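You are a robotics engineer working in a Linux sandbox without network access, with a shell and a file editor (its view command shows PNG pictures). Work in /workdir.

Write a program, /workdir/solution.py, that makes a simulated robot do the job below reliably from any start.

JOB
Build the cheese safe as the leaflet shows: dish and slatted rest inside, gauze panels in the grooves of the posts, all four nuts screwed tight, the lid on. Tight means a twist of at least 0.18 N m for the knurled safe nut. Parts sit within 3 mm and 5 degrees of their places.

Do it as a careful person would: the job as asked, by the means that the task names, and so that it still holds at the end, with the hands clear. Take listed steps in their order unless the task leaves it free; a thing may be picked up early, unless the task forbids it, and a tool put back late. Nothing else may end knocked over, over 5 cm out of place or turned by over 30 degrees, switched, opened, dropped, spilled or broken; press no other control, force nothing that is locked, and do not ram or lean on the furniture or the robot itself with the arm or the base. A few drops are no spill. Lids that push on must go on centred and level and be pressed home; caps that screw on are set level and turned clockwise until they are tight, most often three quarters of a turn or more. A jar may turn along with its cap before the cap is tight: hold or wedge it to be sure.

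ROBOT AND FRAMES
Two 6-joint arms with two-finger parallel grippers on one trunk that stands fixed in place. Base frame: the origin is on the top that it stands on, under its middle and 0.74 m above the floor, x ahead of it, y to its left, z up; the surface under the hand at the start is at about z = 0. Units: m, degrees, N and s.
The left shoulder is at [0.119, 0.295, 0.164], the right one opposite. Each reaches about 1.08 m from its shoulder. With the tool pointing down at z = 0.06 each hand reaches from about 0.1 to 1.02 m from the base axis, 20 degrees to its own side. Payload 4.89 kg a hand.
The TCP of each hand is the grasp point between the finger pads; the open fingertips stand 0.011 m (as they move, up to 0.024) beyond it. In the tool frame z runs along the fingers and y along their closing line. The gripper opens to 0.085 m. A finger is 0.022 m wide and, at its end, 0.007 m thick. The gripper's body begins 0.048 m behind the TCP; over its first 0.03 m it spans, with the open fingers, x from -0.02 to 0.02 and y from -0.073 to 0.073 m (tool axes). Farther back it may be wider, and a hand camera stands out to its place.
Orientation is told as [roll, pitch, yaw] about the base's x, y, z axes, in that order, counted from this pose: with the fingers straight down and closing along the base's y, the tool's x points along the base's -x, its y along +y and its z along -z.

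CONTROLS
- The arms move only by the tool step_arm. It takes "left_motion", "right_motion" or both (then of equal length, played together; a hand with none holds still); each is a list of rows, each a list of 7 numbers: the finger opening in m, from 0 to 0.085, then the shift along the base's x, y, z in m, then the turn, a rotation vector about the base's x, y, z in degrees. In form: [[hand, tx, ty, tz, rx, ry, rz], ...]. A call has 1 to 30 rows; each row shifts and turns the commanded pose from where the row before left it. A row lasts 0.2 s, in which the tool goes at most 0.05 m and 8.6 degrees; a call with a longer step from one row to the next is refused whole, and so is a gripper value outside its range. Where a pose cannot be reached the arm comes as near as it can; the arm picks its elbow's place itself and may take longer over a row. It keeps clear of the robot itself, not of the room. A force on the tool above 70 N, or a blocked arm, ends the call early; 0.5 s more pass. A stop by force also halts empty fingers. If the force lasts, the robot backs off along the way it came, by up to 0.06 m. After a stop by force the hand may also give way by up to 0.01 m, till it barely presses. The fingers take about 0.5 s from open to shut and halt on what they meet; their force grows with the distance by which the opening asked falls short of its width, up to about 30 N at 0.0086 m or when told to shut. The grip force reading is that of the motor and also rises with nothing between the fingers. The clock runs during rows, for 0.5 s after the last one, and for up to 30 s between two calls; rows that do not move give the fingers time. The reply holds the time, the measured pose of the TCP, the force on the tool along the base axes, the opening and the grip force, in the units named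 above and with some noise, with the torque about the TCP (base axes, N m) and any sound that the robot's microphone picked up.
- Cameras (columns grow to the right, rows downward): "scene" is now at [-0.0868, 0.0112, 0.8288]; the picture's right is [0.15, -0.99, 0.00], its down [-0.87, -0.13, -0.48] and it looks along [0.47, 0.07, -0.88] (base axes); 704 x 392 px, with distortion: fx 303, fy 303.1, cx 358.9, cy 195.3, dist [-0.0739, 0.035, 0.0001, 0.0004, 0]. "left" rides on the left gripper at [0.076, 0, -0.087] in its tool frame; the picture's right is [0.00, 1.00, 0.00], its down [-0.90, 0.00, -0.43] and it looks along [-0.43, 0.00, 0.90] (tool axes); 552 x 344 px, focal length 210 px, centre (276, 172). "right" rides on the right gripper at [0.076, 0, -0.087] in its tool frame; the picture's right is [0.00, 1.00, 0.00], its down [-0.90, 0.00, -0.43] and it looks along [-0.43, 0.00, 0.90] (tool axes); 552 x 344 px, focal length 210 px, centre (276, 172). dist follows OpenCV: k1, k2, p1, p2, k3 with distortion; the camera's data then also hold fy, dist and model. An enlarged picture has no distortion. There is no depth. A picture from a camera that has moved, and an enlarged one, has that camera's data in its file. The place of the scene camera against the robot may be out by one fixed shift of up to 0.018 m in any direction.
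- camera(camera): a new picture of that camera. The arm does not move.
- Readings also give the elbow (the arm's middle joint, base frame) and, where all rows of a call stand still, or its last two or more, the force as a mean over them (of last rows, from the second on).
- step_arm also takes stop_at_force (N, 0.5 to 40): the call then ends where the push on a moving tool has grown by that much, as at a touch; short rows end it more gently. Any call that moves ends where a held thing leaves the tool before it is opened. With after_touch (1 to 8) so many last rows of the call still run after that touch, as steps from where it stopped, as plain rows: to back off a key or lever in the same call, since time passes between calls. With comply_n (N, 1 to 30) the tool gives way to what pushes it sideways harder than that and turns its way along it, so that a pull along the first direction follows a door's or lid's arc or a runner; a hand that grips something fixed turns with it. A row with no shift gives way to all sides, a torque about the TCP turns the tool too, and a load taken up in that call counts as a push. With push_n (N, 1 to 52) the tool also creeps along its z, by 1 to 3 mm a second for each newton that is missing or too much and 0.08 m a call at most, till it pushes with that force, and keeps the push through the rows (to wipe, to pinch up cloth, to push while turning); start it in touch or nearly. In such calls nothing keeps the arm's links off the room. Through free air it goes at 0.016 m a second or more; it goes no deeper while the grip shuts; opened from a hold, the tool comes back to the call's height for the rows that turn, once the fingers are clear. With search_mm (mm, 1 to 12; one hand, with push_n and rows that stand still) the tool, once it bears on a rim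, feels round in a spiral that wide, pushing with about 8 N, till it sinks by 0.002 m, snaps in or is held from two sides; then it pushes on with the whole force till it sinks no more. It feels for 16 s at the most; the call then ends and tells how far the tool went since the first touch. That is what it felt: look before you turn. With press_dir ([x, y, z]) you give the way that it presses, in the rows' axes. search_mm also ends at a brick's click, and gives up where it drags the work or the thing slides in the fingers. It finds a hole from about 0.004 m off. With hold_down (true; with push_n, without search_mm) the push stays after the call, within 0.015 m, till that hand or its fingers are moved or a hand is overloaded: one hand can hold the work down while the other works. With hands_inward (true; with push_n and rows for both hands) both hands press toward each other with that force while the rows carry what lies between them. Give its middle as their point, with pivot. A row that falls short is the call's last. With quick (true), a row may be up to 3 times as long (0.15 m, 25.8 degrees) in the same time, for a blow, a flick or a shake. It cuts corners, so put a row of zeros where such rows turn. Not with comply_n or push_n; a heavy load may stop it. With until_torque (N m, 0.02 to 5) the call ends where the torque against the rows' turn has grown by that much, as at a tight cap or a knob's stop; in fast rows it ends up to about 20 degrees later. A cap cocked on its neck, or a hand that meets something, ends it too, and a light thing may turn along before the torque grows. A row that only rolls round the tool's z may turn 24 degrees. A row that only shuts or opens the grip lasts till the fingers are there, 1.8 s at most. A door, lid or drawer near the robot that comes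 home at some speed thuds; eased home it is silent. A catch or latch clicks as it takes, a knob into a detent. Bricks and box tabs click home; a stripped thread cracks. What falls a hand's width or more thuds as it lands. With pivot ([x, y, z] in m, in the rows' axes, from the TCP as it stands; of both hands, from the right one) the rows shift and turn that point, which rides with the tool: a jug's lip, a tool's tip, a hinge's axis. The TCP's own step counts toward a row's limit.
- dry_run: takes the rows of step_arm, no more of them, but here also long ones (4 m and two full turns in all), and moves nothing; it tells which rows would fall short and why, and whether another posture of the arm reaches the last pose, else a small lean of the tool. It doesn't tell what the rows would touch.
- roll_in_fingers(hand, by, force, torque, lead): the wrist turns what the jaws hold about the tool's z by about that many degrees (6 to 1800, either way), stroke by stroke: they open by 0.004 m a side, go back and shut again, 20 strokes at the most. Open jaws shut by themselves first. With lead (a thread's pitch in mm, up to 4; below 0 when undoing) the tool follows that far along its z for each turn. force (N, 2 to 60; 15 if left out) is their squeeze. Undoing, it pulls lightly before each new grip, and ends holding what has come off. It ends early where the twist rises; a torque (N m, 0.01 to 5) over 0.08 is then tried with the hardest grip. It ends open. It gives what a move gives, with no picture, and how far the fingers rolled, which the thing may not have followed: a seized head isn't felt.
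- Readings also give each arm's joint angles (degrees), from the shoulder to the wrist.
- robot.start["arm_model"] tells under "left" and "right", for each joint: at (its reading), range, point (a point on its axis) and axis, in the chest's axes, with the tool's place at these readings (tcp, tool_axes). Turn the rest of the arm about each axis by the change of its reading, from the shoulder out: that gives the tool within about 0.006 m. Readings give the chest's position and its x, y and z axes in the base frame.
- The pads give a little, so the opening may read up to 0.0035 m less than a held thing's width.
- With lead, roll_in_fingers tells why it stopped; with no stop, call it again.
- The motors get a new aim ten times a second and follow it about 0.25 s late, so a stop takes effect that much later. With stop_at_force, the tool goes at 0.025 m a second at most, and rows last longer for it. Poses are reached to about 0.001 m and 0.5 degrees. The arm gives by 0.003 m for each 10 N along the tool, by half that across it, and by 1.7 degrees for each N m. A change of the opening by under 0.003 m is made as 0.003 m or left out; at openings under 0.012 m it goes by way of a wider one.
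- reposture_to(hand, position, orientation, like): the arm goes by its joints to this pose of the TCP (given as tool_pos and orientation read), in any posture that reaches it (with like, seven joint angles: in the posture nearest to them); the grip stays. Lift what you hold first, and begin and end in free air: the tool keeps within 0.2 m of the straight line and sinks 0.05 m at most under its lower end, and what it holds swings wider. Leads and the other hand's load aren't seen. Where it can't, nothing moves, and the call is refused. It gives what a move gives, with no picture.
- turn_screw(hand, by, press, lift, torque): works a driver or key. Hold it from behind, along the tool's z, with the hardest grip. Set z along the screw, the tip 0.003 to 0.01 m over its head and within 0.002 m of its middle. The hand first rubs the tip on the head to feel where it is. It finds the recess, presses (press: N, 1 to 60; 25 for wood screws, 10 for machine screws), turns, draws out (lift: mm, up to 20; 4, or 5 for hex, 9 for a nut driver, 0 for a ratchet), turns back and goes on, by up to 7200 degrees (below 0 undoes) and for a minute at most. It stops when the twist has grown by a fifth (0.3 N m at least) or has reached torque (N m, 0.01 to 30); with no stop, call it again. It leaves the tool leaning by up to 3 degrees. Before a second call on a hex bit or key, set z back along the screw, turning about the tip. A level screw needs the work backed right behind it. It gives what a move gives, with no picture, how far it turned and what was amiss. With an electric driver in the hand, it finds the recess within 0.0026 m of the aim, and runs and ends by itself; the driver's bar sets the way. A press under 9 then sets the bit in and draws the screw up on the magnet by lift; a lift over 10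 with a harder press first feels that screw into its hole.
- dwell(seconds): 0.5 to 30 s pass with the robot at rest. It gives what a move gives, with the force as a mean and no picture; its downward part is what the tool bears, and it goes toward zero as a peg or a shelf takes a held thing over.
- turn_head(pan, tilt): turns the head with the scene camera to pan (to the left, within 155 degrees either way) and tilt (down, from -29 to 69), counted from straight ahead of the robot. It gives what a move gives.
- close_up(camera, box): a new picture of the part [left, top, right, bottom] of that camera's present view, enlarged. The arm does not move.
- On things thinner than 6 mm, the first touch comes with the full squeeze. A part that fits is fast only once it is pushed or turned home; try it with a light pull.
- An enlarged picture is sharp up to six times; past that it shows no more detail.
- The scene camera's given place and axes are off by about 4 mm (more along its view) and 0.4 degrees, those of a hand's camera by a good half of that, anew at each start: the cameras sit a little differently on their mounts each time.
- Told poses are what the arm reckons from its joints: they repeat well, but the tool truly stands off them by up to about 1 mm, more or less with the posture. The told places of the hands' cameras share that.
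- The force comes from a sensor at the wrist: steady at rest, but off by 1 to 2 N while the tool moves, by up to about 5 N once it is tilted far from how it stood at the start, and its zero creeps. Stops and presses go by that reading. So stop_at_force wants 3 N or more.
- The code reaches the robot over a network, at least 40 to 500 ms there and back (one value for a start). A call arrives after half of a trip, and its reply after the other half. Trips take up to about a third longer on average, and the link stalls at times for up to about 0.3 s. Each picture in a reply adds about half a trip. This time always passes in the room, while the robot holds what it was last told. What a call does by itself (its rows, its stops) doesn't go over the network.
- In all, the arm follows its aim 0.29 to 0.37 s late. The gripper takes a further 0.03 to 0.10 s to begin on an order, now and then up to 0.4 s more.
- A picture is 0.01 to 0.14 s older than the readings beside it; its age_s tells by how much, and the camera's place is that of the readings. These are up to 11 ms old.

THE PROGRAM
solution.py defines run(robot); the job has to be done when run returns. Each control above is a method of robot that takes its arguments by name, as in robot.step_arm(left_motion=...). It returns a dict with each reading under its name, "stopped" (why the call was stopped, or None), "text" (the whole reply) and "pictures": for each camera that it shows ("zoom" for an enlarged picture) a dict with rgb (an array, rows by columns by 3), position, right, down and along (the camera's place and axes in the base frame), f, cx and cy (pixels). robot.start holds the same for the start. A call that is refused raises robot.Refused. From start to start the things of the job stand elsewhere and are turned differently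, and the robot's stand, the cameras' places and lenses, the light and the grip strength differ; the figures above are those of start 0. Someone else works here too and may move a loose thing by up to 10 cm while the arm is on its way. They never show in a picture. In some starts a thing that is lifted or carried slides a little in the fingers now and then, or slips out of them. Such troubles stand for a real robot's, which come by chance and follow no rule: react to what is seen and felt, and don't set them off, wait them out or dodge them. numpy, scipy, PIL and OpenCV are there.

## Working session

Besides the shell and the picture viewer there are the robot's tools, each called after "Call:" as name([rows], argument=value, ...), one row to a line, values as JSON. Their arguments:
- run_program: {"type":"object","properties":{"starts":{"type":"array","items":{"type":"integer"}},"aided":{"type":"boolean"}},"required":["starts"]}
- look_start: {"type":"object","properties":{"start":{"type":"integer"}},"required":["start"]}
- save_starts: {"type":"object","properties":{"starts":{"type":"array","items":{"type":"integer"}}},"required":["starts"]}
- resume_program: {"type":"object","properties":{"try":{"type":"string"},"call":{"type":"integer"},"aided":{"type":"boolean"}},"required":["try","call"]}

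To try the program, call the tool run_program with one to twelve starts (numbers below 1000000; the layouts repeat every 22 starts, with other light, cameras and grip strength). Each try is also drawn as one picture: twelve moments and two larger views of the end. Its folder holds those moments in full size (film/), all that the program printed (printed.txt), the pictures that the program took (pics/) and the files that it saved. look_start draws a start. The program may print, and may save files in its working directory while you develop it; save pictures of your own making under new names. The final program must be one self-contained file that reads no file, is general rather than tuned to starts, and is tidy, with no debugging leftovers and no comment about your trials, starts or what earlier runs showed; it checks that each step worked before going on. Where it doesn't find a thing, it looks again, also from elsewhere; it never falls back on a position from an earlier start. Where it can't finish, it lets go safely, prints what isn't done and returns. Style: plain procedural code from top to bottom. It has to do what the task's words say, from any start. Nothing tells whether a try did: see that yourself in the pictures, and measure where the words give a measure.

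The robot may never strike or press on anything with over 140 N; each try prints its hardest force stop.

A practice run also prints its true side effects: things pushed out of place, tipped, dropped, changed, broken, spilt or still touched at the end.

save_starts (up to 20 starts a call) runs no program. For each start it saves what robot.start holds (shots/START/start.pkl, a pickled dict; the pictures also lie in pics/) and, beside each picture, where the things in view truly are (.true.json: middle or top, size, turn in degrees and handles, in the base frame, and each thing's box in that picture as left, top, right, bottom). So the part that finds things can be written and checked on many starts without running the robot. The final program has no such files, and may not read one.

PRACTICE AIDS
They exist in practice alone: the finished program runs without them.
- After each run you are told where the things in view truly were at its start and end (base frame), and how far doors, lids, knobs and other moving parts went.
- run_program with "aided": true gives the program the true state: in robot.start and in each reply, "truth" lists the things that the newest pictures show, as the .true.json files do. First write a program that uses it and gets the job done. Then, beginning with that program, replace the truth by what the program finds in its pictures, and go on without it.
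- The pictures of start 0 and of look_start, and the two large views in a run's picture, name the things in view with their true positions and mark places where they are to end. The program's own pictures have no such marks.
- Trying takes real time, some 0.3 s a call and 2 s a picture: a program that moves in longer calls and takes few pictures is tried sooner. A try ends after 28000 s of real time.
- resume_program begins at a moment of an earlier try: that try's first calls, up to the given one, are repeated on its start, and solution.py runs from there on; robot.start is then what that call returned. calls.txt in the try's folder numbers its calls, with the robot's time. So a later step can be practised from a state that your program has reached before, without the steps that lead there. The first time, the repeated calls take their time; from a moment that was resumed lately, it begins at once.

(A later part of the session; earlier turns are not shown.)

```bash
cd /workdir && ls && cat build.sh && wc -l src/*.py && cat t36.py && cat fake.py
```

```text
__pycache__
build.sh
core.py
core0.py
dev.py
ed.py
exp
fake.py
lg.sh
lib0.py
mont.py
nuts_tab.py
pics
reach_nuts.py
runs
shots
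sm.sh
solution.py
src
src_018
src_022
src_026
src_030
src_035
start0
t1.py
t10.py
t11.py
t12.py
t13.py
t14.py
t15.py
t16.py
t17.py
t18.py
t19.py
t2.py
t20.py
t21.py
t22.py
t23.py
t24.py
t25.py
t26.py
t27.py
t28.py
t29.py
t3.py
t30.py
t31.py
t32.py
t33.py
t34.py
t35.py
t36.py
t4.py
t5.py
t6.py
t7.py
t8.py
t9.py
t_col.py
tab.py
tb.py
v
why.py
#!/bin/bash
# usage: build.sh [experiment file]; with CP=path/to/cp.pkl the state is embedded as BLOB. Without arguments: final file.
cat src/[a-y]_*.py > core0.py
cat core0.py exp/devlog.py | sed 's/^LOG = open("log.txt", "w")/import sys; LOG = sys.stdout/' > core.py
if [ -n "$1" ]; then
  cat core0.py exp/devlog.py "$@" > solution.py
  if [ -n "$CP" ]; then python3 -c "
import sys,base64,zlib
print('BLOB = %r' % base64.b64encode(zlib.compress(open('$CP','rb').read())))" >> solution.py; fi
else cat core0.py src/z_run.py | grep -v -E '^\s*(log|checkpoint)\(|# dev$' > solution.py; fi
python3 -m py_compile solution.py
   109 src/a_head.py
   180 src/b_shapes.py
   366 src/c_arm.py
   456 src/d_see.py
   279 src/e_find.py
   473 src/f_hand.py
   241 src/g_steps.py
    31 src/z_run.py
  2135 total
from fake import *
import glob,io,contextlib,warnings,traceback
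warnings.filterwarnings('ignore')
from multiprocessing import Pool
def job(d):
    buf=io.StringIO(); t=time.time(); out=[]
    G=load(sorted(glob.glob(d+'/cp_*'),key=lambda f:int(f.split('_')[-1][:-4]))[0]); globals().update({k:v for k,v in G.items() if k[:2]!='__'})
    G['measure_held']=lambda h:None; G['sight_corner']=lambda *a:None; G['sits_in']=lambda *a:True
    def st(hand,name,place):
        seat=raised(place,-NUT_REST); round_nut(hand,seat,STROKE/2); send(hand,line(tool(hand),raised(tool(hand),.025))); return seat
    G['screw_tight']=st
    for kind,(_,places,_,_) in STEPS.items():
        for _ in places:
            if not any(t['kind']==kind for t in things.values()): out.append(kind+':none'); continue
            buf=io.StringIO()
            with contextlib.redirect_stdout(buf):
                try: install(kind)
                except Exception as e: print('TROUBLE',repr(e),traceback.format_exc()[-300:])
            o=buf.getvalue()
            out.append(kind[0]+':'+'/'.join(re.findall(r'cost ([\d.]+)',o))+('L' if 'LEEWAY' in o else '')+''.join(re.findall(r'TROUBLE.*|STUCK',o)))
    with contextlib.redirect_stdout(buf): finish()
    return d[-12:],*out,'cpu %.0f'%(time.time()-t)
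if __name__=='__main__':
    with Pool(2) as p:
        for r in p.imap(job,sys.argv[1:]): print(*r,flush=True)
"""kinematic fake robot for code-path tests: exec's solution.py with vision stubbed"""
import sys, pickle, re, numpy as np, time
from scipy.spatial.transform import Rotation
def load(cp):
    G={'__name__':'sol'}; src=open('/workdir/solution.py').read().replace('LOG = open("log.txt", "w")','import sys; LOG = sys.stdout')
    exec(compile(src,'solution.py','exec'),G)
    d=pickle.load(open(cp,'rb')); now=G['now']; things=G['things']
    things.update(d['things']); now.update(d['now']); now['reply']=dict(d['reply'])
    now.setdefault('missed',0); now.setdefault('chance',np.random.default_rng(0)); now.setdefault('leeway',0.)
    if d['cloth']: G['SHAPES']['cloth']=d['cloth']
    G['SHAPES']['safe']=G['merged']([('base',np.eye(4)),*now['built'].values()])
    class R:
        n=0
        class Refused(Exception): pass
        def dry_run(s,**k): return {'text':'ok'}
        def step_arm(s,**k):
            r=dict(now['reply']); r['stopped']=None
            for h in ('left','right'):
                rows=k.get(h+'_motion')
                if rows is None: continue
                assert 0<len(rows)<=30,len(rows)
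                p=np.array(r[h+'_tool_pos'],float); Q=Rotation.from_euler('xyz',r[h+'_orientation'],degrees=True)
                for row in rows:
                    assert np.linalg.norm(row[1:4])<=0.0501 and (np.linalg.norm(row[4:])<=8.61 or 'until_torque' in k or len(rows)==15),row
                    p=p+row[1:4]; Q=Rotation.from_rotvec(row[4:],degrees=True)*Q
                w=rows[-1][0]
                if w==0:
                    near=min((t for t in things.values() if t['kind'] in G['GRIPS']),key=lambda t:np.linalg.norm(G['middle_of'](t['kind'],t['pose'])-p)-0.8*G['size_of'](t['kind']))
                    w=G['GRIPS'][near['kind']][2] if not now['held'][h] else now['held'][h]['width']
                r[h+'_tool_pos']=p.tolist(); r[h+'_orientation']=Q.as_euler('xyz',degrees=True).tolist(); r[h+'_grip_width']=w
                r['clock']+=0.2*len(rows)+0.7
            return r
    now['robot']=R()
    G['measure']=lambda *a,**k: True
    G['confirm']=lambda hand,name: True
    G['checkpoint']=lambda *a,**k: None
    G['_locate']=lambda *a: None
    return G
```

```bash
cd /workdir && cat src/a_head.py src/b_shapes.py src/z_run.py
```

```text
"""Builds the cheese safe: dish, rest, posts, panels, top frame, nuts and lid, in the leaflet's order.

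Every part is found and measured with the hand cameras by fitting its known edges to the pictures.
Poses are 4 x 4 matrices in the base frame; lengths are in metres and angles in degrees.
"""
import heapq
import itertools

import cv2
import numpy as np
from scipy.spatial.transform import Rotation

HANDS = ("left", "right")
OTHER = {"left": "right", "right": "left"}
SIDE = {"left": 1.0, "right": -1.0}
X, Y, Z = np.eye(3)
DOWN = np.diag([-1.0, 1.0, -1.0])
OPEN = 0.085
PATIENCE = 700.0  # seconds for one part

# The state of the job: the robot, its last readings, and the things as they were last seen.
now = {}
things = {}


class Trouble(Exception):
    """A step could not be done."""


class Missed(Trouble):
    """The fingers did not get a part."""


class Stuck(Trouble):
    """No hand can take a part as it lies."""


def in_time():
    return now["reply"]["clock"] < now["deadline"]


# ---------------------------------------------------------------- poses

def unit(v):
    v = np.asarray(v, float)
    return v / np.maximum(np.linalg.norm(v, axis=-1, keepdims=True), 1e-12)


def turn(vector):
    return Rotation.from_rotvec(np.asarray(vector, float), degrees=True).as_matrix()


def turn_vector(R):
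    return Rotation.from_matrix(R).as_rotvec(degrees=True)


def pose(position=(0, 0, 0), R=None, yaw=0.0):
    T = np.eye(4)
    T[:3, :3] = turn(yaw * Z) if R is None else R
    T[:3, 3] = position
    return T


def inverse(T):
    return pose(-T[:3, :3].T @ T[:3, 3], T[:3, :3].T)


def apply(T, points):
    return np.asarray(points, float) @ T[:3, :3].T + T[:3, 3]


def shifted(T, by):
    return pose(T[:3, 3] + by, T[:3, :3])


def raised(T, by):
    return shifted(T, by * Z)


def wrap(angle, period=360.0):
    return (angle + period / 2) % period - period / 2


def yaw_of(T):
    return np.degrees(np.arctan2(T[1, 0], T[0, 0]))


def tilt_of(T):
    return np.degrees(np.arccos(np.clip(T[2, 2], -1, 1)))


def swing(a, b):
    """The shortest turn that takes the direction a to b."""
    axis = np.cross(a, b)
    if np.linalg.norm(axis) < 1e-9:
        axis = np.cross(a, Y if abs(a[1]) < 0.9 else X)
    return turn(unit(axis) * np.degrees(np.arctan2(np.linalg.norm(np.cross(a, b)), np.dot(a, b))))


def pointing(yaw, lean=0.0):
    """Tool axes for fingers down; a positive lean moves the wrist away from the camera's side."""
    return turn(yaw * Z) @ turn(lean * Y) @ DOWN


def apart(A, B):
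    """The distance and the angle between two poses."""
    return np.linalg.norm(A[:3, 3] - B[:3, 3]), np.linalg.norm(turn_vector(A[:3, :3] @ B[:3, :3].T))


# ---------------------------------------------------------------- the parts of the kit
# A part's origin is the middle of its underside. Its solids are boxes and upright cylinders; its
# edges are what the cameras fit: straight lines, level rings, and the outlines of round barrels.

BASE_TOP, SEAT, ROD_TOP = 0.020, 0.015, 0.159
CORNERS = [(0.095, 0.062), (-0.095, 0.062), (-0.095, -0.062), (0.095, -0.062)]
POST_H, PANEL_H, FRAME_H, NUT_H, DISH_H, REST_H = 0.116, 0.109, 0.012, 0.017, 0.019, 0.044
LID_PLUG, TRAY_TOP = 0.009, 0.008
PITCH, NUT_REST, STROKE, TWISTS = 0.001, 0.0053, 310.0, (0.28, 0.28, 0.25, 0.22, 0.21)
PANELS, ROUND = ("long", "short"), ("dish", "nut")


def box(x, y, hx, hy, z0, z1):
    return [x, y, (z0 + z1) / 2, hx, hy, (z1 - z0) / 2, 0]


def cylinder(x, y, radius, z0, z1):
    return [x, y, (z0 + z1) / 2, radius, radius, (z1 - z0) / 2, 1]


def outline(points):
    return [(points[i - 1], points[i]) for i in range(len(points))]


def rectangle(x, y, hx, hy, z):
    return outline([(x + a * hx, y + b * hy, z) for a, b in ((1, 1), (-1, 1), (-1, -1), (1, -1))])


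def box_edges(x, y, hx, hy, z0, z1):
    uprights = [((x + a * hx, y + b * hy, z0), (x + a * hx, y + b * hy, z1)) for a in (-1, 1) for b in (-1, 1)]
    return rectangle(x, y, hx, hy, z0) + rectangle(x, y, hx, hy, z1) + uprights


def skin(solids, count=160):
    """Points scattered over the faces of these solids."""
    chance = np.random.default_rng(0)
    solids = np.array(solids, float)
    areas = solids[:, [4, 3, 3]] * solids[:, [5, 5, 4]] * (1, 1, 3)
    which, axis = np.divmod(chance.choice(areas.size, count, p=areas.ravel() / areas.sum()), 3)
    local = chance.uniform(-0.8, 0.8, (count, 3))
    local[np.arange(count), axis] = chance.choice((-1, 1), count)
    is_round = solids[which, 6] > 0
    local[is_round, :2] = unit(local[is_round, :2]) * np.where(axis[is_round] == 2, 0.65, 1.0)[:, None]
    return solids[which, :3] + local * solids[which, 3:6]


def shape(solids, lines=(), rings=(), barrels=(), spacing=0.003, colour=None, painted=None):
    points, tangents = [np.zeros((0, 3))], [np.zeros((0, 3))]
    for a, b in lines:
        a, b = np.array(a), np.array(b)
        length = np.linalg.norm(b - a)
        count = int(np.clip(length / spacing, 3, 24))
        margin = min(0.0015 / length, 0.3)
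        points.append(a + np.linspace(margin, 1 - margin, count)[:, None] * (b - a))
        tangents.append(np.tile(unit(b - a), (count, 1)))
    for x, y, radius, z in rings:
        a = np.linspace(0, 2 * np.pi, int(np.clip(2 * np.pi * radius / spacing, 16, 48)), endpoint=False)
        points.append(np.c_[x + radius * np.cos(a), y + radius * np.sin(a), 0 * a + z])
        tangents.append(np.c_[-np.sin(a), np.cos(a), 0 * a])
    return {"solids": np.array(solids, float), "points": np.vstack(points), "tangents": np.vstack(tangents),
            "barrels": list(barrels), "colour": colour, "faces": skin(painted or solids)}


def merged(parts):
    """One shape of several parts that stand square to each other; the first of them gives its colour."""
    solids, points, tangents, barrels, faces = [], [], [], [], []
    for kind, T in parts:
        model = SHAPES[kind]
        sizes = model["solids"][:, [4, 3, 5, 6] if abs(T[0, 1]) > 0.7 else [3, 4, 5, 6]]
        solids.append(np.c_[apply(T, model["solids"][:, :3]), sizes])
        points.append(apply(T, model["points"]))
        tangents.append(model["tangents"] @ T[:3, :3].T)
        barrels += [(x + T[0, 3], y + T[1, 3], r, z0 + T[2, 3], z1 + T[2, 3]) for x, y, r, z0, z1 in model["barrels"]]
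        if model["colour"] == SHAPES[parts[0][0]]["colour"]:
            faces.append(apply(T, model["faces"]))
    return {"solids": np.vstack(solids), "points": np.vstack(points), "tangents": np.vstack(tangents),
            "barrels": barrels, "colour": SHAPES[parts[0][0]]["colour"], "faces": np.vstack(faces)}


def base_shape():
    lines = rectangle(0, 0, 0.1148, 0.0818, BASE_TOP - 0.0003)
    for x, y in CORNERS:
        lines += rectangle(x, y, 0.0126, 0.0126, BASE_TOP)
    for x in (-0.068, 0.068):
        lines += rectangle(x, 0, 0.0055, 0.0446, BASE_TOP)
    rods = [cylinder(x, y, 0.003, SEAT, ROD_TOP) for x, y in CORNERS]
    plate = [box(0, 0, 0.115, 0.082, 0, BASE_TOP)]
    return shape(plate + rods, lines, [(0, 0, 0.0216, BASE_TOP)], [(x, y, 0.003, 0.10, 0.153) for x, y in CORNERS],
                 spacing=0.004, colour="wood", painted=plate)


def dish_shape():
    rims = [cylinder(radius * np.cos(a), radius * np.sin(a), 0.0008, z, z + 0.0005)
            for a in np.arange(24) * np.pi / 12 for radius, z in ((0.0196, DISH_H - 0.0005), (0.016, 0))]
    return shape([cylinder(0, 0, 0.021, 0, DISH_H)], rings=[(0, 0, 0.0208, DISH_H - 0.0003), (0, 0, 0.0177, DISH_H), (0, 0, 0.0205, 0.001)],
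                 barrels=[(0, 0, 0.021, 0.003, 0.016)], spacing=0.002, colour="white", painted=rims)


def rest_shape():
    solids, lines = [], []
    for y in (0, -0.036, 0.036):
        solids.append(box(0, y, 0.078, 0.009, 0.036, REST_H))
        lines += box_edges(0, y, 0.0778, 0.0089, 0.0362, REST_H - 0.0002)
    for x in (-0.068, 0.068):
        solids.append(box(x, 0, 0.005, 0.044, 0, 0.036))
        lines += box_edges(x, 0, 0.0049, 0.0438, 0.0002, 0.0358)
    return shape(solids, lines, spacing=0.004, colour="wood")


def post_shape():
    """The grooves face along +x and +y."""
    w, g, d = 0.0118, 0.0035, 0.007
    plan = [(-w, -w), (w, -w), (w, -g), (d, -g), (d, g), (w, g), (w, w), (g, w), (g, d), (-g, d), (-g, w), (-w, w)]
    lines = outline([(x, y, POST_H - 0.0003) for x, y in plan])
    lines += [(a, b) for a, b in outline([(x, y, 0.0003) for x, y in plan]) if w in np.abs(np.add(a, b) / 2)]
    lines += [((x, y, 0.002), (x, y, POST_H - 0.002)) for x, y in plan if w in (abs(x), abs(y))]
    return shape([box(0, 0, 0.012, 0.012, 0, POST_H)], lines, [(0, 0, 0.0036, POST_H)], spacing=0.0015, colour="wood")


def panel_shape(length):
    h, stile, rail = length / 2, 0.016, 0.014
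    lines = box_edges(0, 0, h - 0.0002, 0.003, 0.0002, PANEL_H - 0.0002)
    for y in (-0.003, 0.003):
        lines += outline([(h - stile, y, rail), (stile - h, y, rail), (stile - h, y, PANEL_H - rail), (h - stile, y, PANEL_H - rail)])
    bars = [box(s * (h - stile / 2), 0, stile / 2, 0.003, 0, PANEL_H) for s in (-1, 1)]
    bars += [box(0, 0, h, 0.003, z, z + rail) for z in (0, PANEL_H - rail)]
    return shape([box(0, 0, h, 0.003, 0, PANEL_H)], lines, colour="green", painted=bars)


def frame_shape():
    solids = [box(0, y, 0.113, 0.0175, 0, FRAME_H) for y in (-0.0625, 0.0625)]
    solids += [box(x, 0, 0.019, 0.045, 0, FRAME_H) for x in (-0.094, 0.094)]
    lines = box_edges(0, 0, 0.1128, 0.0798, 0.0002, FRAME_H - 0.0002) + box_edges(0, 0, 0.075, 0.045, 0, FRAME_H)
    return shape(solids, lines, [(x, y, 0.0036, FRAME_H) for x, y in CORNERS], spacing=0.004, colour="wood")


def nut_shape():
    rings = [(0.0124, NUT_H), (0.0131, 0.0159), (0.0131, 0.0055), (0.0085, 0), (0.0043, NUT_H), (0.0043, 0)]
    nut = shape([cylinder(0, 0, 0.0133, 0.005, NUT_H), cylinder(0, 0, 0.0085, 0, 0.005)], rings=[(0, 0, *ring) for ring in rings],
                barrels=[(0, 0, 0.0134, 0.0065, 0.015), (0, 0, 0.0085, 0.0008, 0.0035)], spacing=0.0015, colour="brass")
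    nut["knurls"] = [(0.0134 * np.cos(a), 0.0134 * np.sin(a), z) for a in np.arange(16) * np.pi / 8 for z in (0.009, 0.013)]
    return nut


def lid_shape():
    plate, plug = box(0, 0, 0.081, 0.051, LID_PLUG, 0.014), box(0, 0, 0.074, 0.044, 0, LID_PLUG)
    knob = [cylinder(0, 0, 0.013, 0.028, 0.044), cylinder(0, 0, 0.008, 0.014, 0.028)]
    return shape([plate, plug] + knob, box_edges(0, 0, 0.0808, 0.0508, LID_PLUG + 0.0002, 0.0138), [(0, 0, 0.011, 0.014)],
                 [(0, 0, 0.013, 0.030, 0.040)], spacing=0.004, colour="green", painted=[plate])


SHAPES = {
    "base": base_shape(), "dish": dish_shape(), "rest": rest_shape(), "post": post_shape(), "long": panel_shape(0.175),
    "short": panel_shape(0.109), "frame": frame_shape(), "nut": nut_shape(), "lid": lid_shape(),
    "tray": shape([box(0, 0, 0.14, 0.135, 0, TRAY_TOP)]),
    "leaflet": shape([box(0.025 * k, 0, 0.0125, 0.22, 0, 0.036 * (k + 1)) for k in range(8)]),
    "beyond": shape([box(x + 0.25, y - 0.6, 0.25, 0.6, -0.1, 0.155) for x, y in ((0, 0.25), (0.015, 0.32), (0.04, 0.41), (0.075, 0.6))]),
    "table": shape([box(0.35, 0, 0.6, 1.0, -0.1, 0)]),
    "mast": shape([cylinder(0, 0, 0.075, 0, 0.9)]),
}

# The parts that are the same when they are turned over, and that turn.
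OVERTURNS = {"post": pose(POST_H * Z, turn(180 * unit(X + Y))), "long": pose(PANEL_H * Z, turn(180 * X)),
             "short": pose(PANEL_H * Z, turn(180 * X)), "frame": pose(FRAME_H * Z, turn(180 * X))}
NUT_TURNED_OVER = pose((NUT_H + 0.005) * Z, turn(180 * X))

# How the panels and posts stand in their rack.
RACK = [("long", pose((x, 0, TRAY_TOP), yaw=90)) for x in (0.045, 0.11)]
RACK += [("short", pose((-0.025, y, TRAY_TOP), yaw=90)) for y in (-0.069, 0.069)]
RACK += [("post", pose((-0.105, y, TRAY_TOP), yaw=90)) for y in (-0.099, -0.033, 0.033, 0.099)]
SHAPES["rack"] = merged(RACK)
SHAPES["stand"] = shape([*SHAPES["tray"]["solids"]]
                        + [box(T[0, 3] + x, T[1, 3], 0.003, 0.035, 0, 0.018) for _, T in RACK[:4] for x in (-0.0066, 0.0066)]
                        + [box(-0.105 + x, 0, 0.0027, 0.122, 0, 0.02) for x in (-0.0153, 0.0153)]
                        + [box(-0.105, y, 0.018, 0.02, 0, 0.02) for y in (-0.066, 0, 0.066)])


def note(name, kind, T):
    things[name] = {"kind": kind, "pose": T}



def finish():
    """Puts back what is still held and takes both hands clear."""
    for hand in sorted(HANDS, key=lambda hand: hand != now["working"]):
        try:
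            if now["held"][hand]:
                lift_clear(hand)
                put_down(hand)
            if "rack" in things:
                park(hand)
        except (Trouble, now["robot"].Refused) as trouble:
            print("The %s hand could not be cleared: %s." % (hand, trouble))


def run(robot):
    robot = Counting(robot)  # dev
    begin(robot)
    to_do = [kind for kind, (_, places, _, _) in STEPS.items() for _ in places]
    try:
        get_ready()
        checkpoint("ready")
        while to_do:
            install(to_do[0])
            to_do.pop(0)
        print("The cheese safe is built.")
    except (Trouble, robot.Refused) as trouble:
        log(traceback.format_exc())
        checkpoint("failed")
        print("Stopped because %s. Not yet in place: %s." % (trouble, ", ".join(to_do)))
    finish()
```

```bash
cd /workdir && cat src/f_hand.py
```

```text
# ---------------------------------------------------------------- choosing a grasp

ANY_WAY, STEEPEST, SCOOP_OPENING = range(0, 360, 20), 72, 0.03
LEANS = [0] + [sign * lean for lean in (15, 28, 40, 52, 65, 80, 95, 110, 125, 140, 155, 170) for sign in (-1, 1)]

# For each kind: points between the pads, the usual one first, how far the fingertips go beyond them, the part's width
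# there, the opening for the approach, and the hand's possible turns about the part.
GRIPS = {
    "dish": ([(0, 0, 0.0145)], 0.006, 0.042, 0.058, ANY_WAY),
    "rest": ([(0, 0, 0.040)], 0.007, 0.018, 0.026, (0, 180)),
    "post": ([(0, 0, z) for z in (0.102, 0.08, 0.058)], 0.010, 0.024, 0.040, (0, 90, 180, 270)),
    "long": ([(x, 0, 0.101) for x in (0, 0.05, -0.05)] + [(x, 0, z) for x in (0.076, -0.076) for z in (0.097, 0.055)],
             0.009, 0.006, 0.022, (0, 180)),
    "short": ([(x, 0, 0.101) for x in (0, 0.022, -0.022)] + [(x, 0, z) for x in (0.043, -0.043) for z in (0.097, 0.055)],
              0.009, 0.006, 0.022, (0, 180)),
    "frame": ([(0, 0.0625, 0.006), (0, -0.0625, 0.006)], 0.008, 0.035, 0.043, (0, 180)),
    "lid": ([(0, 0, 0.036)], 0.010, 0.026, 0.044, (0, 90, 180, 270)),
    "nut": ([(0, 0, 0.0105)], 0.0075, 0.0265, 0.038, ANY_WAY),
}


def grasp_pose(kind, point, yaw, lean, back=0.0, aside=0.0):
    """The tool's pose in the part's axes."""
    _, beyond, width, _, _ = GRIPS[kind]
    R = pointing(yaw, lean)
    beyond -= back + 0.008 * min(abs(np.sin(np.radians(lean))), 0.6)
    return pose(turn(yaw * Z) @ point - (tip_reach(width) - beyond) * R[:, 2] + aside * R[:, 0], R)


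def slim_hold(kind, grasp):
    """The cost of a grasp whose pads cover little of a round part's flank."""
    _, _, middle, _, _, half, _ = SHAPES[kind]["solids"][0]
    flank = apply(inverse(grasp), np.linspace(middle - half, middle + half, 24)[:, None] * Z)
    covered = (np.abs(flank[:, 0]) < 0.009) & (flank[:, 2] < tip_reach(GRIPS[kind][2]) - 0.0005)
    return 300 * max(0.009 - 2 * half * covered.mean(), 0)


def backed_off(T, by):
    """A tool pose farther up, in a direction that keeps the fingers on either side of what is between them."""
    return shifted(T, by * unit(Z - T[2, 1] * T[:3, 1]))


def awkwardness(hand, T):
    """The cost of a tool pose: nothing for fingers down with the last joint in its middle, without end when out of reach."""
    lean = angle_between(T[:3, 2], -Z)
    p = lean < STEEPEST and posture(hand, T)
    return lean / 50 + abs(p["roll"]) / 400 if p and abs(p["roll"]) < ROLL_LIMIT - 8 else np.inf


def cramp(hand, T, width, rise, ignore):
    """The cost of little room round the hand at a pose and on its way up from there; without end where it would touch."""
    room = clearance(hand, [T], width, ignore, load=False) + 0.01
    if room > 0.0105:
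        room = min(room, clearance(hand, [backed_off(T, h) for h in (0.02, rise / 2, rise)], width, ignore, load=False) + 0.004)
    return max(0.02 - room, 0) * 60 if room > 0.0105 else np.inf


def best_place(hand, kind, grasp, places, rise):
    """Of a part's possible places, the number of the one that the hand reaches best with this grasp, and its cost."""
    best = (np.inf, None)
    for cost, k in sorted((awkwardness(hand, place @ grasp), k) for k, place in enumerate(places)):
        if cost < best[0]:
            best = min(best, (cost + cramp(hand, places[k] @ grasp, GRIPS[kind][2] + 0.009, rise, []), k), key=lambda b: b[0])
    return best


def whim():
    """A chance cost that grows with each miss, so that a grasp which has failed is not tried for ever."""
    return now["missed"] * now["chance"].random()


def can_reach(hand, T):
    """Whether the hand has a clear way to a grasp."""
    way = route(hand, backed_off(T, 0.04))
    return way is not None and is_taken(hand, way + [backed_off(T, -0.002)])


def plan_grasp(hand, name, places, rise):
    """The best grasp with which the hand can both take the part where it is and set it in one of these places, or None."""
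    kind = things[name]["kind"]
    points, _, _, wide, yaws = GRIPS[kind]
    parts = [things[name]["pose"]] + ([things[name]["pose"] @ OVERTURNS[kind]] if kind in OVERTURNS else [])
    body, queue = placed(SHAPES[kind]["solids"], np.eye(4)), []
    ways_up = {tuple(np.round(place[2, :3], 1)): place[:3, :3] for place in places}.values()
    shifts = list(itertools.product((0, 0.0025, 0.005), (0, -0.003, 0.003, -0.006, 0.006) if kind in ROUND else (0,)))
    for part, point, yaw, lean in itertools.product(parts, points, yaws, LEANS):
        grasp = grasp_pose(kind, point, yaw, lean)
        blind = kind == "long" and lean > -15
        unusual = np.linalg.norm(np.abs(point) - np.abs(points[0]))
        cost = awkwardness(hand, part @ grasp) + lean / 500 + 1.5 * blind + 40 * unusual + whim()
        to_set = min(angle_between(up @ grasp[:3, 2], -Z) for up in ways_up)
        for back, aside in shifts if cost < np.inf and to_set < STEEPEST else ():
            grasp = grasp_pose(kind, point, yaw, lean, back, aside)
            to_take = cost + 150 * back + 50 * abs(aside) + (slim_hold(kind, grasp) if kind in ROUND else 0)
            heapq.heappush(queue, (to_take + to_set / 50, len(queue), to_take, grasp, part))
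    while queue and queue[0][0] < np.inf:
        cost, number, to_take, grasp, part = heapq.heappop(queue)
        if to_take is None:
            log("plan", name, "cost %.2f" % cost, show(grasp @ pose(R=DOWN)))
            if can_reach(hand, part @ grasp):
                things[name]["pose"] = part
                return grasp
        elif solid_gap(moved(grasp, hand_spheres(wide)), body) > 0.0005:
            cost = to_take + cramp(hand, part @ grasp, wide, 0.06, [name])
            if cost < np.inf:
                heapq.heappush(queue, (cost + best_place(hand, kind, grasp, places, rise)[0], number, None, grasp, part))
    return None


def plan_scoop(hand, name):
    """The best way to get a finger under a fallen panel's edge, or None.

    It is the grasp, the tool's poses beside and under the edge, all in the part's axes, and the shift that tips the panel up.
    """
    part, half = things[name]["pose"], SHAPES[things[name]["kind"]]["solids"][0, 3:6]
    up, options = np.copysign(Y, part[2, 1]), []
    for inward, share, pitch, roll, depth in itertools.product((Z, -Z, X, -X), (0, 0.3, -0.3, 0.6, -0.6), (35, 45, 55), (1, -1), (0.014, 0.009, 0.006)):
        along, ahead = np.cross(up, inward), part[:3, :3] @ inward
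        edge, angle = (Z + share * along - inward) * half, pitch + np.degrees(np.arcsin(ahead[2]))
        grasp = pose(edge + (depth - tip_reach(2 * half[1])) * inward, np.c_[roll * along, roll * up, inward])
        under = pose(edge - up * half + 0.0015 * inward, turn(angle * along)) @ shifted(grasp, SCOOP_OPENING / 2 * up - edge)
        beside = shifted(under, -(depth * np.cos(np.radians(angle)) + 0.005) * inward)
        lift = 2 * abs(inward @ half) * (ahead - (part @ under)[:3, 2]) + 0.012 * unit(ahead * (1, 1, 0)) - 0.004 * Z
        cost = awkwardness(hand, part @ under) + angle / 25 - 100 * depth + abs(share) + 12 * abs(inward[0]) * half[0] + whim()
        if 10 < angle < 60 and abs(part[2, :3] @ along) < 0.25 and abs(part[2, 1]) > 0.85 and cost < np.inf:
            options.append((cost, len(options), grasp, beside, under, lift))
    for cost, _, grasp, beside, under, lift in sorted(options):
        way = [shifted(part @ under, t * lift) for t in (0, 0.5, 1)]
        if clearance(hand, way, ignore=[name]) > 0.0005 and cramp(hand, part @ beside, None, 0.06, [name]) < np.inf and can_reach(hand, part @ beside):
            log("scoop plan", name, "cost %.2f" % cost, show(grasp), "under", show(part @ under @ pose(R=DOWN)), "lift", np.round(lift, 3))
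            return grasp, beside, under, lift
    return None


# ---------------------------------------------------------------- taking and setting down

def side_view(hand, name):
    """The idle hand's picture of a held part, set right by where that camera sees the safe. None when it does not see it."""
    safe = things["safe"]["pose"]
    seen, share = fits("safe", safe, [picture(OTHER[hand], bounds("safe", safe, 0.008))], (0.002,) * 3 + (0.15,) * 3, ["safe"])
    if share < 0.8 * GOOD:
        return None
    pic = picture(OTHER[hand], bounds(things[name]["kind"], things[name]["pose"], 0.015))
    pic["told"] = safe @ inverse(seen) @ pic["told"]
    log("side view", show(inverse(safe) @ seen), "%.2f" % share)
    return pic


def measure_held(hand):
    """Finds how the part sits between the fingers, over the safe: about as before, or, where it has slid, anew."""
    held = now["held"][hand]
    name = held["name"]
    kind, before = things[name]["kind"], things[name]["pose"]
    pics = [pic for pic in (picture(hand, bounds(kind, before, 0.008)), side_view(hand, name)) if pic]
    T, sag, spin = tool(hand), 1.2 if kind in ("frame", "lid") else 0.4, 1.5 if kind == "lid" else 0.3
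    options = {"axes": T[:3, :3], "about": apply(T, (0, 0, 0.012))}
    part, share = fits(kind, before, pics, (0.001, 0.0005, 0.001, sag, sag, spin), [name], **options)
    slid, slid_share = fits(kind, before, pics, (0.003, 0.0005, 0.004, sag, 4.0, spin), [name], **options)
    log("held", name, show(inverse(T) @ part @ inverse(held["pose"])), "%.2f" % share, "wide", show(inverse(T) @ slid @ inverse(held["pose"])), "%.2f" % slid_share, "SLID" * int(slid_share > share + 0.03))
    if slid_share > share + (0.03 if len(pics) > 1 else 0.1):
        part, share = slid, slid_share
    if share > 0.8 * GOOD:
        held["pose"], things[name]["pose"] = inverse(T) @ part, part
    keep_pics(name, pics)  # dev


def reach_for(hand, name, grasp):
    """Brings the open fingers to a pose at a part, after a last look from just above it."""
    first = things[name]["pose"]
    travel(hand, backed_off(first @ grasp, 0.04))
    seen = measure(hand, name, 0.003)
    if seen and apart(first, things[name]["pose"])[0] > 0.0015:
        send(hand, line(tool(hand), backed_off(things[name]["pose"] @ grasp, 0.04)))
        seen = measure(hand, name, 0.0015)
    if not seen:
        raise Missed("the %s is not where it was" % name)
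    goal = things[name]["pose"] @ grasp
    send(hand, line(tool(hand), backed_off(goal, 0.036)), still=1)
    if not creep(hand, goal, 0.003, 5.0):
        send(hand, [backed_off(tool(hand), 0.0012)])
    log("at grasp", name, show(inverse(goal) @ tool(hand)), state(hand))
    if apart(tool(hand), goal)[0] > 0.0045:
        send(hand, line(tool(hand), backed_off(goal, 0.04), 0.01))
        raise Missed("the fingers did not get round the %s" % name)


def take_up(hand, name, grasp):
    """Shuts the fingers on the part that lies between them and lifts it."""
    _, _, width, wide, _ = GRIPS[things[name]["kind"]]
    set_grip(hand, 0.0)
    log("closed", state(hand))
    if abs(opening(hand) + 0.0008 - width) > 0.0028:
        set_grip(hand, wide)
        send(hand, line(tool(hand), backed_off(tool(hand), 0.04), 0.01))
        raise Missed("the fingers did not get hold of the %s" % name)
    between = inverse(tool(hand)) @ things[name]["pose"]
    between[1, 3] -= apply(between, grasp[:3, 3])[1]
    now["held"][hand] = {"name": name, "pose": between, "width": width, "misses": 0}
    things[name]["from"] = things[name]["pose"]
    lift_clear(hand)


def scoop(hand, name):
    """Slips a finger under the edge of a fallen panel, tips the panel up and takes it. Returns False where there is no way."""
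    set_grip(hand, SCOOP_OPENING)
    plan = plan_scoop(hand, name)
    if plan is None:
        return False
    grasp, beside, under, lift = plan
    reach_for(hand, name, beside)
    under = shifted(tool(hand), things[name]["pose"][:3, :3] @ (under - beside)[:3, 3])
    send(hand, line(tool(hand), under, 0.003, ease=False) + line(under, shifted(under, lift), 0.005), still=1, stop_at_force=6.0)
    log("scooped", state(hand))
    things[name]["pose"] = tool(hand) @ inverse(grasp)
    take_up(hand, name, grasp)
    return True


def let_go(hand, rise=0.04):
    """Opens the fingers a little and draws them off upward."""
    del things[now["held"][hand]["name"]]["from"]
    now["held"][hand] = None
    set_grip(hand, opening(hand) + 0.009)
    send(hand, line(tool(hand), backed_off(tool(hand), rise), 0.012))


def spare_places(name, landings):
    """Poses in which a part can rest on the free ground between the robot and the safe."""
    kind, places = things[name]["kind"], []
    others = solids_of([other for other in things if other not in (name, "table")])
    for x, y, yaw, R in itertools.product((0.24, 0.18), (0, -0.1, 0.1), range(0, 360, 45), landings):
        T = pose(R=turn(yaw * Z) @ R)
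        corners = bounds(kind, T, 0)
        T = shifted(T, (x, y + site()[1], -corners[:, 2].min()) - corners.mean(0) * (1, 1, 0))
        if solid_gap(moved(T, part_spheres(kind)), others) > 0.02:
            places.append(T)
    return places


def landings_of(kind):
    """The ways up in which a part may be set down, the best first: upright, on its side, upside down."""
    return [LANDINGS[:1], LANDINGS[4:] if kind in PANELS else LANDINGS[2:]] + [LANDINGS[1:2]] * (kind not in OVERTURNS)


def put_down(hand, wanted=()):
    """Sets the held part down: at a wanted pose, or where it came from or on free ground, upright if it can, or else right below."""
    held = now["held"][hand]
    spare = [place for landings in landings_of(things[held["name"]]["kind"]) for place in spare_places(held["name"], landings)]
    spare.sort(key=lambda place: awkwardness(hand, place @ inverse(held["pose"])) + 2 * (tilt_of(place) > 5))
    home = [things[held["name"]]["from"]] if tilt_of(things[held["name"]]["from"]) < 5 else []
    for place in [*wanted, *home, *spare, None]:
        if place is None:
            creep(hand, raised(tool(hand), -tool(hand)[2, 3]), 0.004, 4.0)
            break
        goal = place @ inverse(held["pose"])
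        way = clearance(hand, [raised(goal, 0.03)]) > 0 and (route(hand, raised(goal, 0.03)) or detour(hand, raised(goal, 0.03)))
        if way and is_taken(hand, way):
            travel(hand, raised(goal, 0.03), way)
            creep(hand, raised(goal, -0.004), 0.003, 4.0)
            break
    let_go(hand)


# ---------------------------------------------------------------- setting a part into the safe

def aim(hand, place, height):
    """The tool pose that has the held part at this height over its place in the safe."""
    return raised(things["safe"]["pose"] @ place, height) @ inverse(now["held"][hand]["pose"])


def miss(hand, place):
    """Where the held part stands against its place, in the place's axes."""
    return inverse(things["safe"]["pose"] @ place) @ things[now["held"][hand]["name"]]["pose"]


def line_up(hand, place, height):
    """Holds the part over its place, measuring both the safe and the part."""
    travel(hand, aim(hand, place, height + 0.012))
    if measure(hand, "safe", 0.002) is None:
        raise Trouble("the safe is not where it was")
    measure_held(hand)
    send(hand, line(tool(hand), aim(hand, place, height)))
    measure(hand, "safe", 0.001)
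    measure_held(hand)
    log("lined up", show(miss(hand, place)), "safe", show(things["safe"]["pose"]))


def sink(hand, place, height):
    """Lowers the held part through free air or along its guides, going on past a light rub."""
    for limit in (8.0, 10.0, 12.0):
        if creep(hand, aim(hand, place, height), 0.005, limit) or miss(hand, place)[2, 3] < height + 0.003:
            return True
    return False


def wiggle(hand, place, radius):
    """Presses lightly and feels round in a spiral."""
    pressed, turns = aim(hand, place, miss(hand, place)[2, 3] - 0.0022), np.arange(28) * np.pi / 5
    send(hand, [shifted(pressed, radius * min(a / 8, 1) * np.array([np.cos(a), np.sin(a), 0])) for a in turns] + [pressed], still=1)


def enter(hand, place, entry):
    """Lowers the held part past the height where it meets a rim; where it lands on the rim, it feels round for the way in."""
    below = max(entry - 0.007, -0.002)
    for radius in (0.0018, 0.0024, 0.003, 0.004, None):
        through = creep(hand, aim(hand, place, below), 0.0015)
        log("entry %.0f radius" % (entry * 1e3), radius, through, show(miss(hand, place)), state(hand))
        if through or miss(hand, place)[2, 3] < entry - min(0.0032, 0.55 * entry):
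            return True
        if radius is None:
            return False
        if radius > 0.002:
            send(hand, [aim(hand, place, entry + 0.004)])
            measure_held(hand)
            creep(hand, aim(hand, place, below), 0.0015)
        wiggle(hand, place, radius)


def green_tip(pic, stile):
    """How far the lower corner of a panel's green end shows off its thought place, along and across the panel."""
    cell = 0.0001
    xs, ys = np.arange(-0.01, 0.006, cell), np.arange(-0.009, 0.009, cell)
    uv = project(pic, apply(stile, np.dstack([*np.meshgrid(xs, ys, indexing="ij"), np.zeros((len(xs), len(ys)))])))
    red, shown = sample(tints(pic)[..., 1], uv), in_frame(uv, 1)
    paint, wood = np.percentile(red[shown], (10, 85)) if shown.mean() > 0.3 else (0, 0)
    _, labels = cv2.connectedComponents(np.uint8((red < (paint + wood) / 2) & shown))
    green = (labels == labels[10, len(ys) // 2]) & (labels > 0)
    tip = np.count_nonzero(green.sum(1) * cell > 0.004)
    near_tip = green[tip - 9:tip - 3]
    if wood - paint < 0.2 or not 10 < tip < len(xs) - 3 or near_tip.sum(1).max() * cell > 0.0085:
        return np.zeros(3)
    across = ys[near_tip.nonzero()[1]].mean()
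    is_end = shown[tip + 2, len(ys) // 2] and apply(inverse(stile), camera_of(pic)[:3, 3])[0] > xs[tip] + 0.002
    return np.array([(xs[tip] + 0.0005) * is_end, across, 0])


def sight_corner(hand, place, corner, entry):
    """Corrects where the held panel is thought to be, from one close picture of its corner and of the post under it."""
    held, safe = now["held"][hand], things["safe"]["pose"]
    end, mouth = np.sign(corner[0]), apply(place, corner + np.sign(corner[0]) * 0.0075 * X + entry * Z)
    stile = things[held["name"]]["pose"] @ pose(corner, yaw=90 - 90 * end)
    pic = picture(hand, apply(safe, mouth + 0.02 * np.array(list(itertools.product((-1, 1), (-1, 1), (0, 1))))))
    post, share = fit("safe", safe, [pic], (0.001, 0.001, 0.0002, 0.01, 0.01, 0.01), ignore=["safe"],
                      keep=lambda points: (np.abs(points - mouth) < (0.014, 0.014, 0.002)).all(1))
    error = stile[:3, :3] @ green_tip(pic, stile) - (post - safe)[:3, 3] * (share > GOOD)
    log("corner", np.round(1e3 * stile[:3, :3] @ green_tip(pic, stile) @ (safe @ place)[:3, :3], 1), "post", np.round(1e3 * (post - safe)[:3, 3] @ (safe @ place)[:3, :3], 1), "%.2f" % share, "end", end)
    keep_pics("stuck", [pic])  # dev
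    things[held["name"]]["pose"] = shifted(things[held["name"]]["pose"], error * (1, 1, 0))
    held["pose"] = inverse(tool(hand)) @ things[held["name"]]["pose"]


def enter_grooves(hand, place, entry):
    """Sets a panel's one corner in its groove, draws that post outward with it, and swings the other corner down.

    Each corner feels from side to side as it goes; after a miss, the second one tries to one side.
    """
    held = now["held"][hand]
    end = np.sign(apply(inverse(held["pose"]), CAMERA[:3, 3])[0])
    corner = end * SHAPES[things[held["name"]]["kind"]]["solids"][0, 3] * X
    tilt = np.degrees(0.0035 / abs(corner[0]))

    def held_at(inset, depth, slope, near=0.0, far=0.0):
        R = turn(np.degrees((near - far) / (2 * corner[0])) * Z) @ turn(end * slope * Y)
        part = pose(corner + (-end * inset, near, entry - depth), R) @ pose(-corner)
        return things["safe"]["pose"] @ place @ part @ inverse(held["pose"])

    send(hand, line(tool(hand), held_at(0.002, -0.004, tilt), 0.005))
    sight_corner(hand, place, corner, entry)
    sways = np.sin(np.arange(1, 25) * np.pi / 4)
    first = [held_at(0.002, depth, tilt, 0.0017 * sway) for depth, sway in zip(np.linspace(-0.002, 0.0045, 24), sways)]
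    over = [held_at(inset, 0.005, tilt) for inset in (0.001, 0, -0.001, -0.0017)]
    if not send(hand, first + over, still=0, stop_at_force=8.0):
        log("first corner False", show(miss(hand, place)), state(hand))
        return False
    aside = (0, 0.0015, -0.0015, 0.0028, -0.0028, 0)[held["misses"]]
    held["misses"] += 1
    second = [held_at(-0.0017, 0.005 + 0.001 * t, tilt * (1 - t), 0, aside + 0.002 * sway) for t, sway in zip(np.linspace(0.05, 0.85, 24), sways)]
    down = [held_at(-0.0008, 0.007, 0), held_at(0, 0.008, 0)]
    ok = send(hand, second + down, still=1, stop_at_force=8.0)
    log("swung", ok, show(miss(hand, place)), state(hand))
    ok = ok and creep(hand, aim(hand, place, entry - 0.02), 0.002, 5.0)
    log("in grooves", ok, show(miss(hand, place)), state(hand))
    return ok


def lower(hand, place, entries):
    """Lowers the held part into its place, slowly at the heights where it enters something."""
    is_panel = things[now["held"][hand]["name"]]["kind"] in PANELS
    for entry in entries:
        if is_panel and not enter_grooves(hand, place, entry):
            return False
        if not is_panel and not (sink(hand, place, entry + 0.003) and enter(hand, place, entry)):
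            return False
    if miss(hand, place)[2, 3] > 0.006 and not sink(hand, place, 0.004):
        return False
    for limit in (4.0, 8.0):
        creep(hand, aim(hand, place, -0.006), limit=limit)
        log("seated", show(miss(hand, place)), state(hand))
        if miss(hand, place)[2, 3] < 0.003:
            return True
        wiggle(hand, place, 0.0015)
    return False


def sits_in(hand, name, place):
    """Whether a picture, from here or from elsewhere, shows the part within a small distance of its place."""
    kind, pics = things[name]["kind"], []
    lean, spin = 0.25 if kind in ("post", *PANELS) else 1.0, 0.001 if kind in ROUND else 1.0
    for _ in range(3):
        measure(hand, "safe", 0.0015)
        there = things["safe"]["pose"] @ place
        pics.append(picture(hand, bounds(kind, there, 0.008)))
        T, share = fits(kind, there, pics[-1:], (0.001, 0.001, 0.002, lean, lean, spin), [name], axes=there[:3, :3])
        log("placed", name, show(inverse(there) @ T), "%.2f" % share)
        if share > GOOD and np.linalg.norm(middle_of(kind, T) - middle_of(kind, there)) < 0.003 and apart(T, there)[1] < 5:
            things[name]["pose"] = T
            return True
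        if len(pics) == 3 or not look_at(hand, middle_of(kind, there), 0.14 + 1.3 * size_of(kind), pics, [name, "safe"]):
            return False


def spin_down(hand, angle):
    """Runs a loose nut down its rod in long strokes of the wrist, ending early where it turns stiffly."""
    wide = now["grip"][hand]
    while angle > 100:
        first, axis = posture(hand, tool(hand))["roll"], tool(hand)[:3, 2]
        forth = [[0.016, 0, 0, 0, 0, 0, 0], [0.016, 0, 0, -0.001, 0, 0, 0]] + [[0.016, 0, 0, 0, *(STROKE / 13 * axis).tolist()]] * 13
        stopped = take_in(now["robot"].step_arm(**{hand + "_motion": forth}, until_torque=0.12))["stopped"]
        turned = first - posture(hand, tool(hand))["roll"]
        log("stroke", "%.0f" % turned, stopped, state(hand))
        angle -= max(turned, 100)
        if stopped and "left the tool" not in stopped:
            return
        if angle > 100:
            back = [[wide, 0, 0, 0, 0, 0, 0], [wide, 0, 0, 0.001, 0, 0, 0]] + [[wide, 0, 0, 0, *(-turned / 13 * axis).tolist()]] * 13
            take_in(now["robot"].step_arm(**{hand + "_motion": back}))


def round_nut(hand, seat, roll):
    """Brings the open fingers down round the nut on a rod, with the arm's last joint at this angle."""
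    set_grip(hand, 0.036)
    grasps = [grasp_pose("nut", (0, 0, 0.0105), yaw, 0, 0.004) for yaw in range(0, 360, 4)]
    grasp = min(grasps, key=lambda grasp: abs(posture(hand, things["safe"]["pose"] @ seat @ grasp)["roll"] - roll))
    travel(hand, raised(things["safe"]["pose"] @ seat @ grasp, 0.03))
    if not measure(hand, "safe", 0.002):
        raise Trouble("the safe is not where it was")
    goal = things["safe"]["pose"] @ seat @ grasp
    send(hand, line(tool(hand), raised(goal, 0.022)), still=0)
    creep(hand, goal, 0.004, 6.0)
    log("at nut", show(inverse(goal) @ tool(hand)), state(hand))


def screw_tight(hand, name, place):
    """Turns a nut that sits on its rod down onto the frame, until it is tight there. Returns its place."""
    seat = raised(place, -NUT_REST)
    round_nut(hand, seat, STROKE / 2)
    spin_down(hand, 6 * STROKE)
    for torque in TWISTS:
        reply = take_in(now["robot"].roll_in_fingers(hand=hand, by=720, force=25, torque=torque, lead=1000 * PITCH))
        log("rolled", reply.get("fingers rolled"), reply["stopped"], state(hand), reply.get("sound") or "")
        set_grip(hand, 0.04)
        send(hand, line(tool(hand), raised(tool(hand), 0.025), 0.015), still=1)
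        if "torque asked for" in (reply["stopped"] or "") and sits_in(hand, name, seat):
            return seat
        round_nut(hand, seat, 0)
    raise Trouble("the %s did not get tight" % name)


def build_in(name, place):
    """Makes a part that sits in its place a piece of the safe's shape."""
    now["built"][name] = (things.pop(name)["kind"], place)
    SHAPES["safe"] = merged([("base", np.eye(4)), *now["built"].values()])
```

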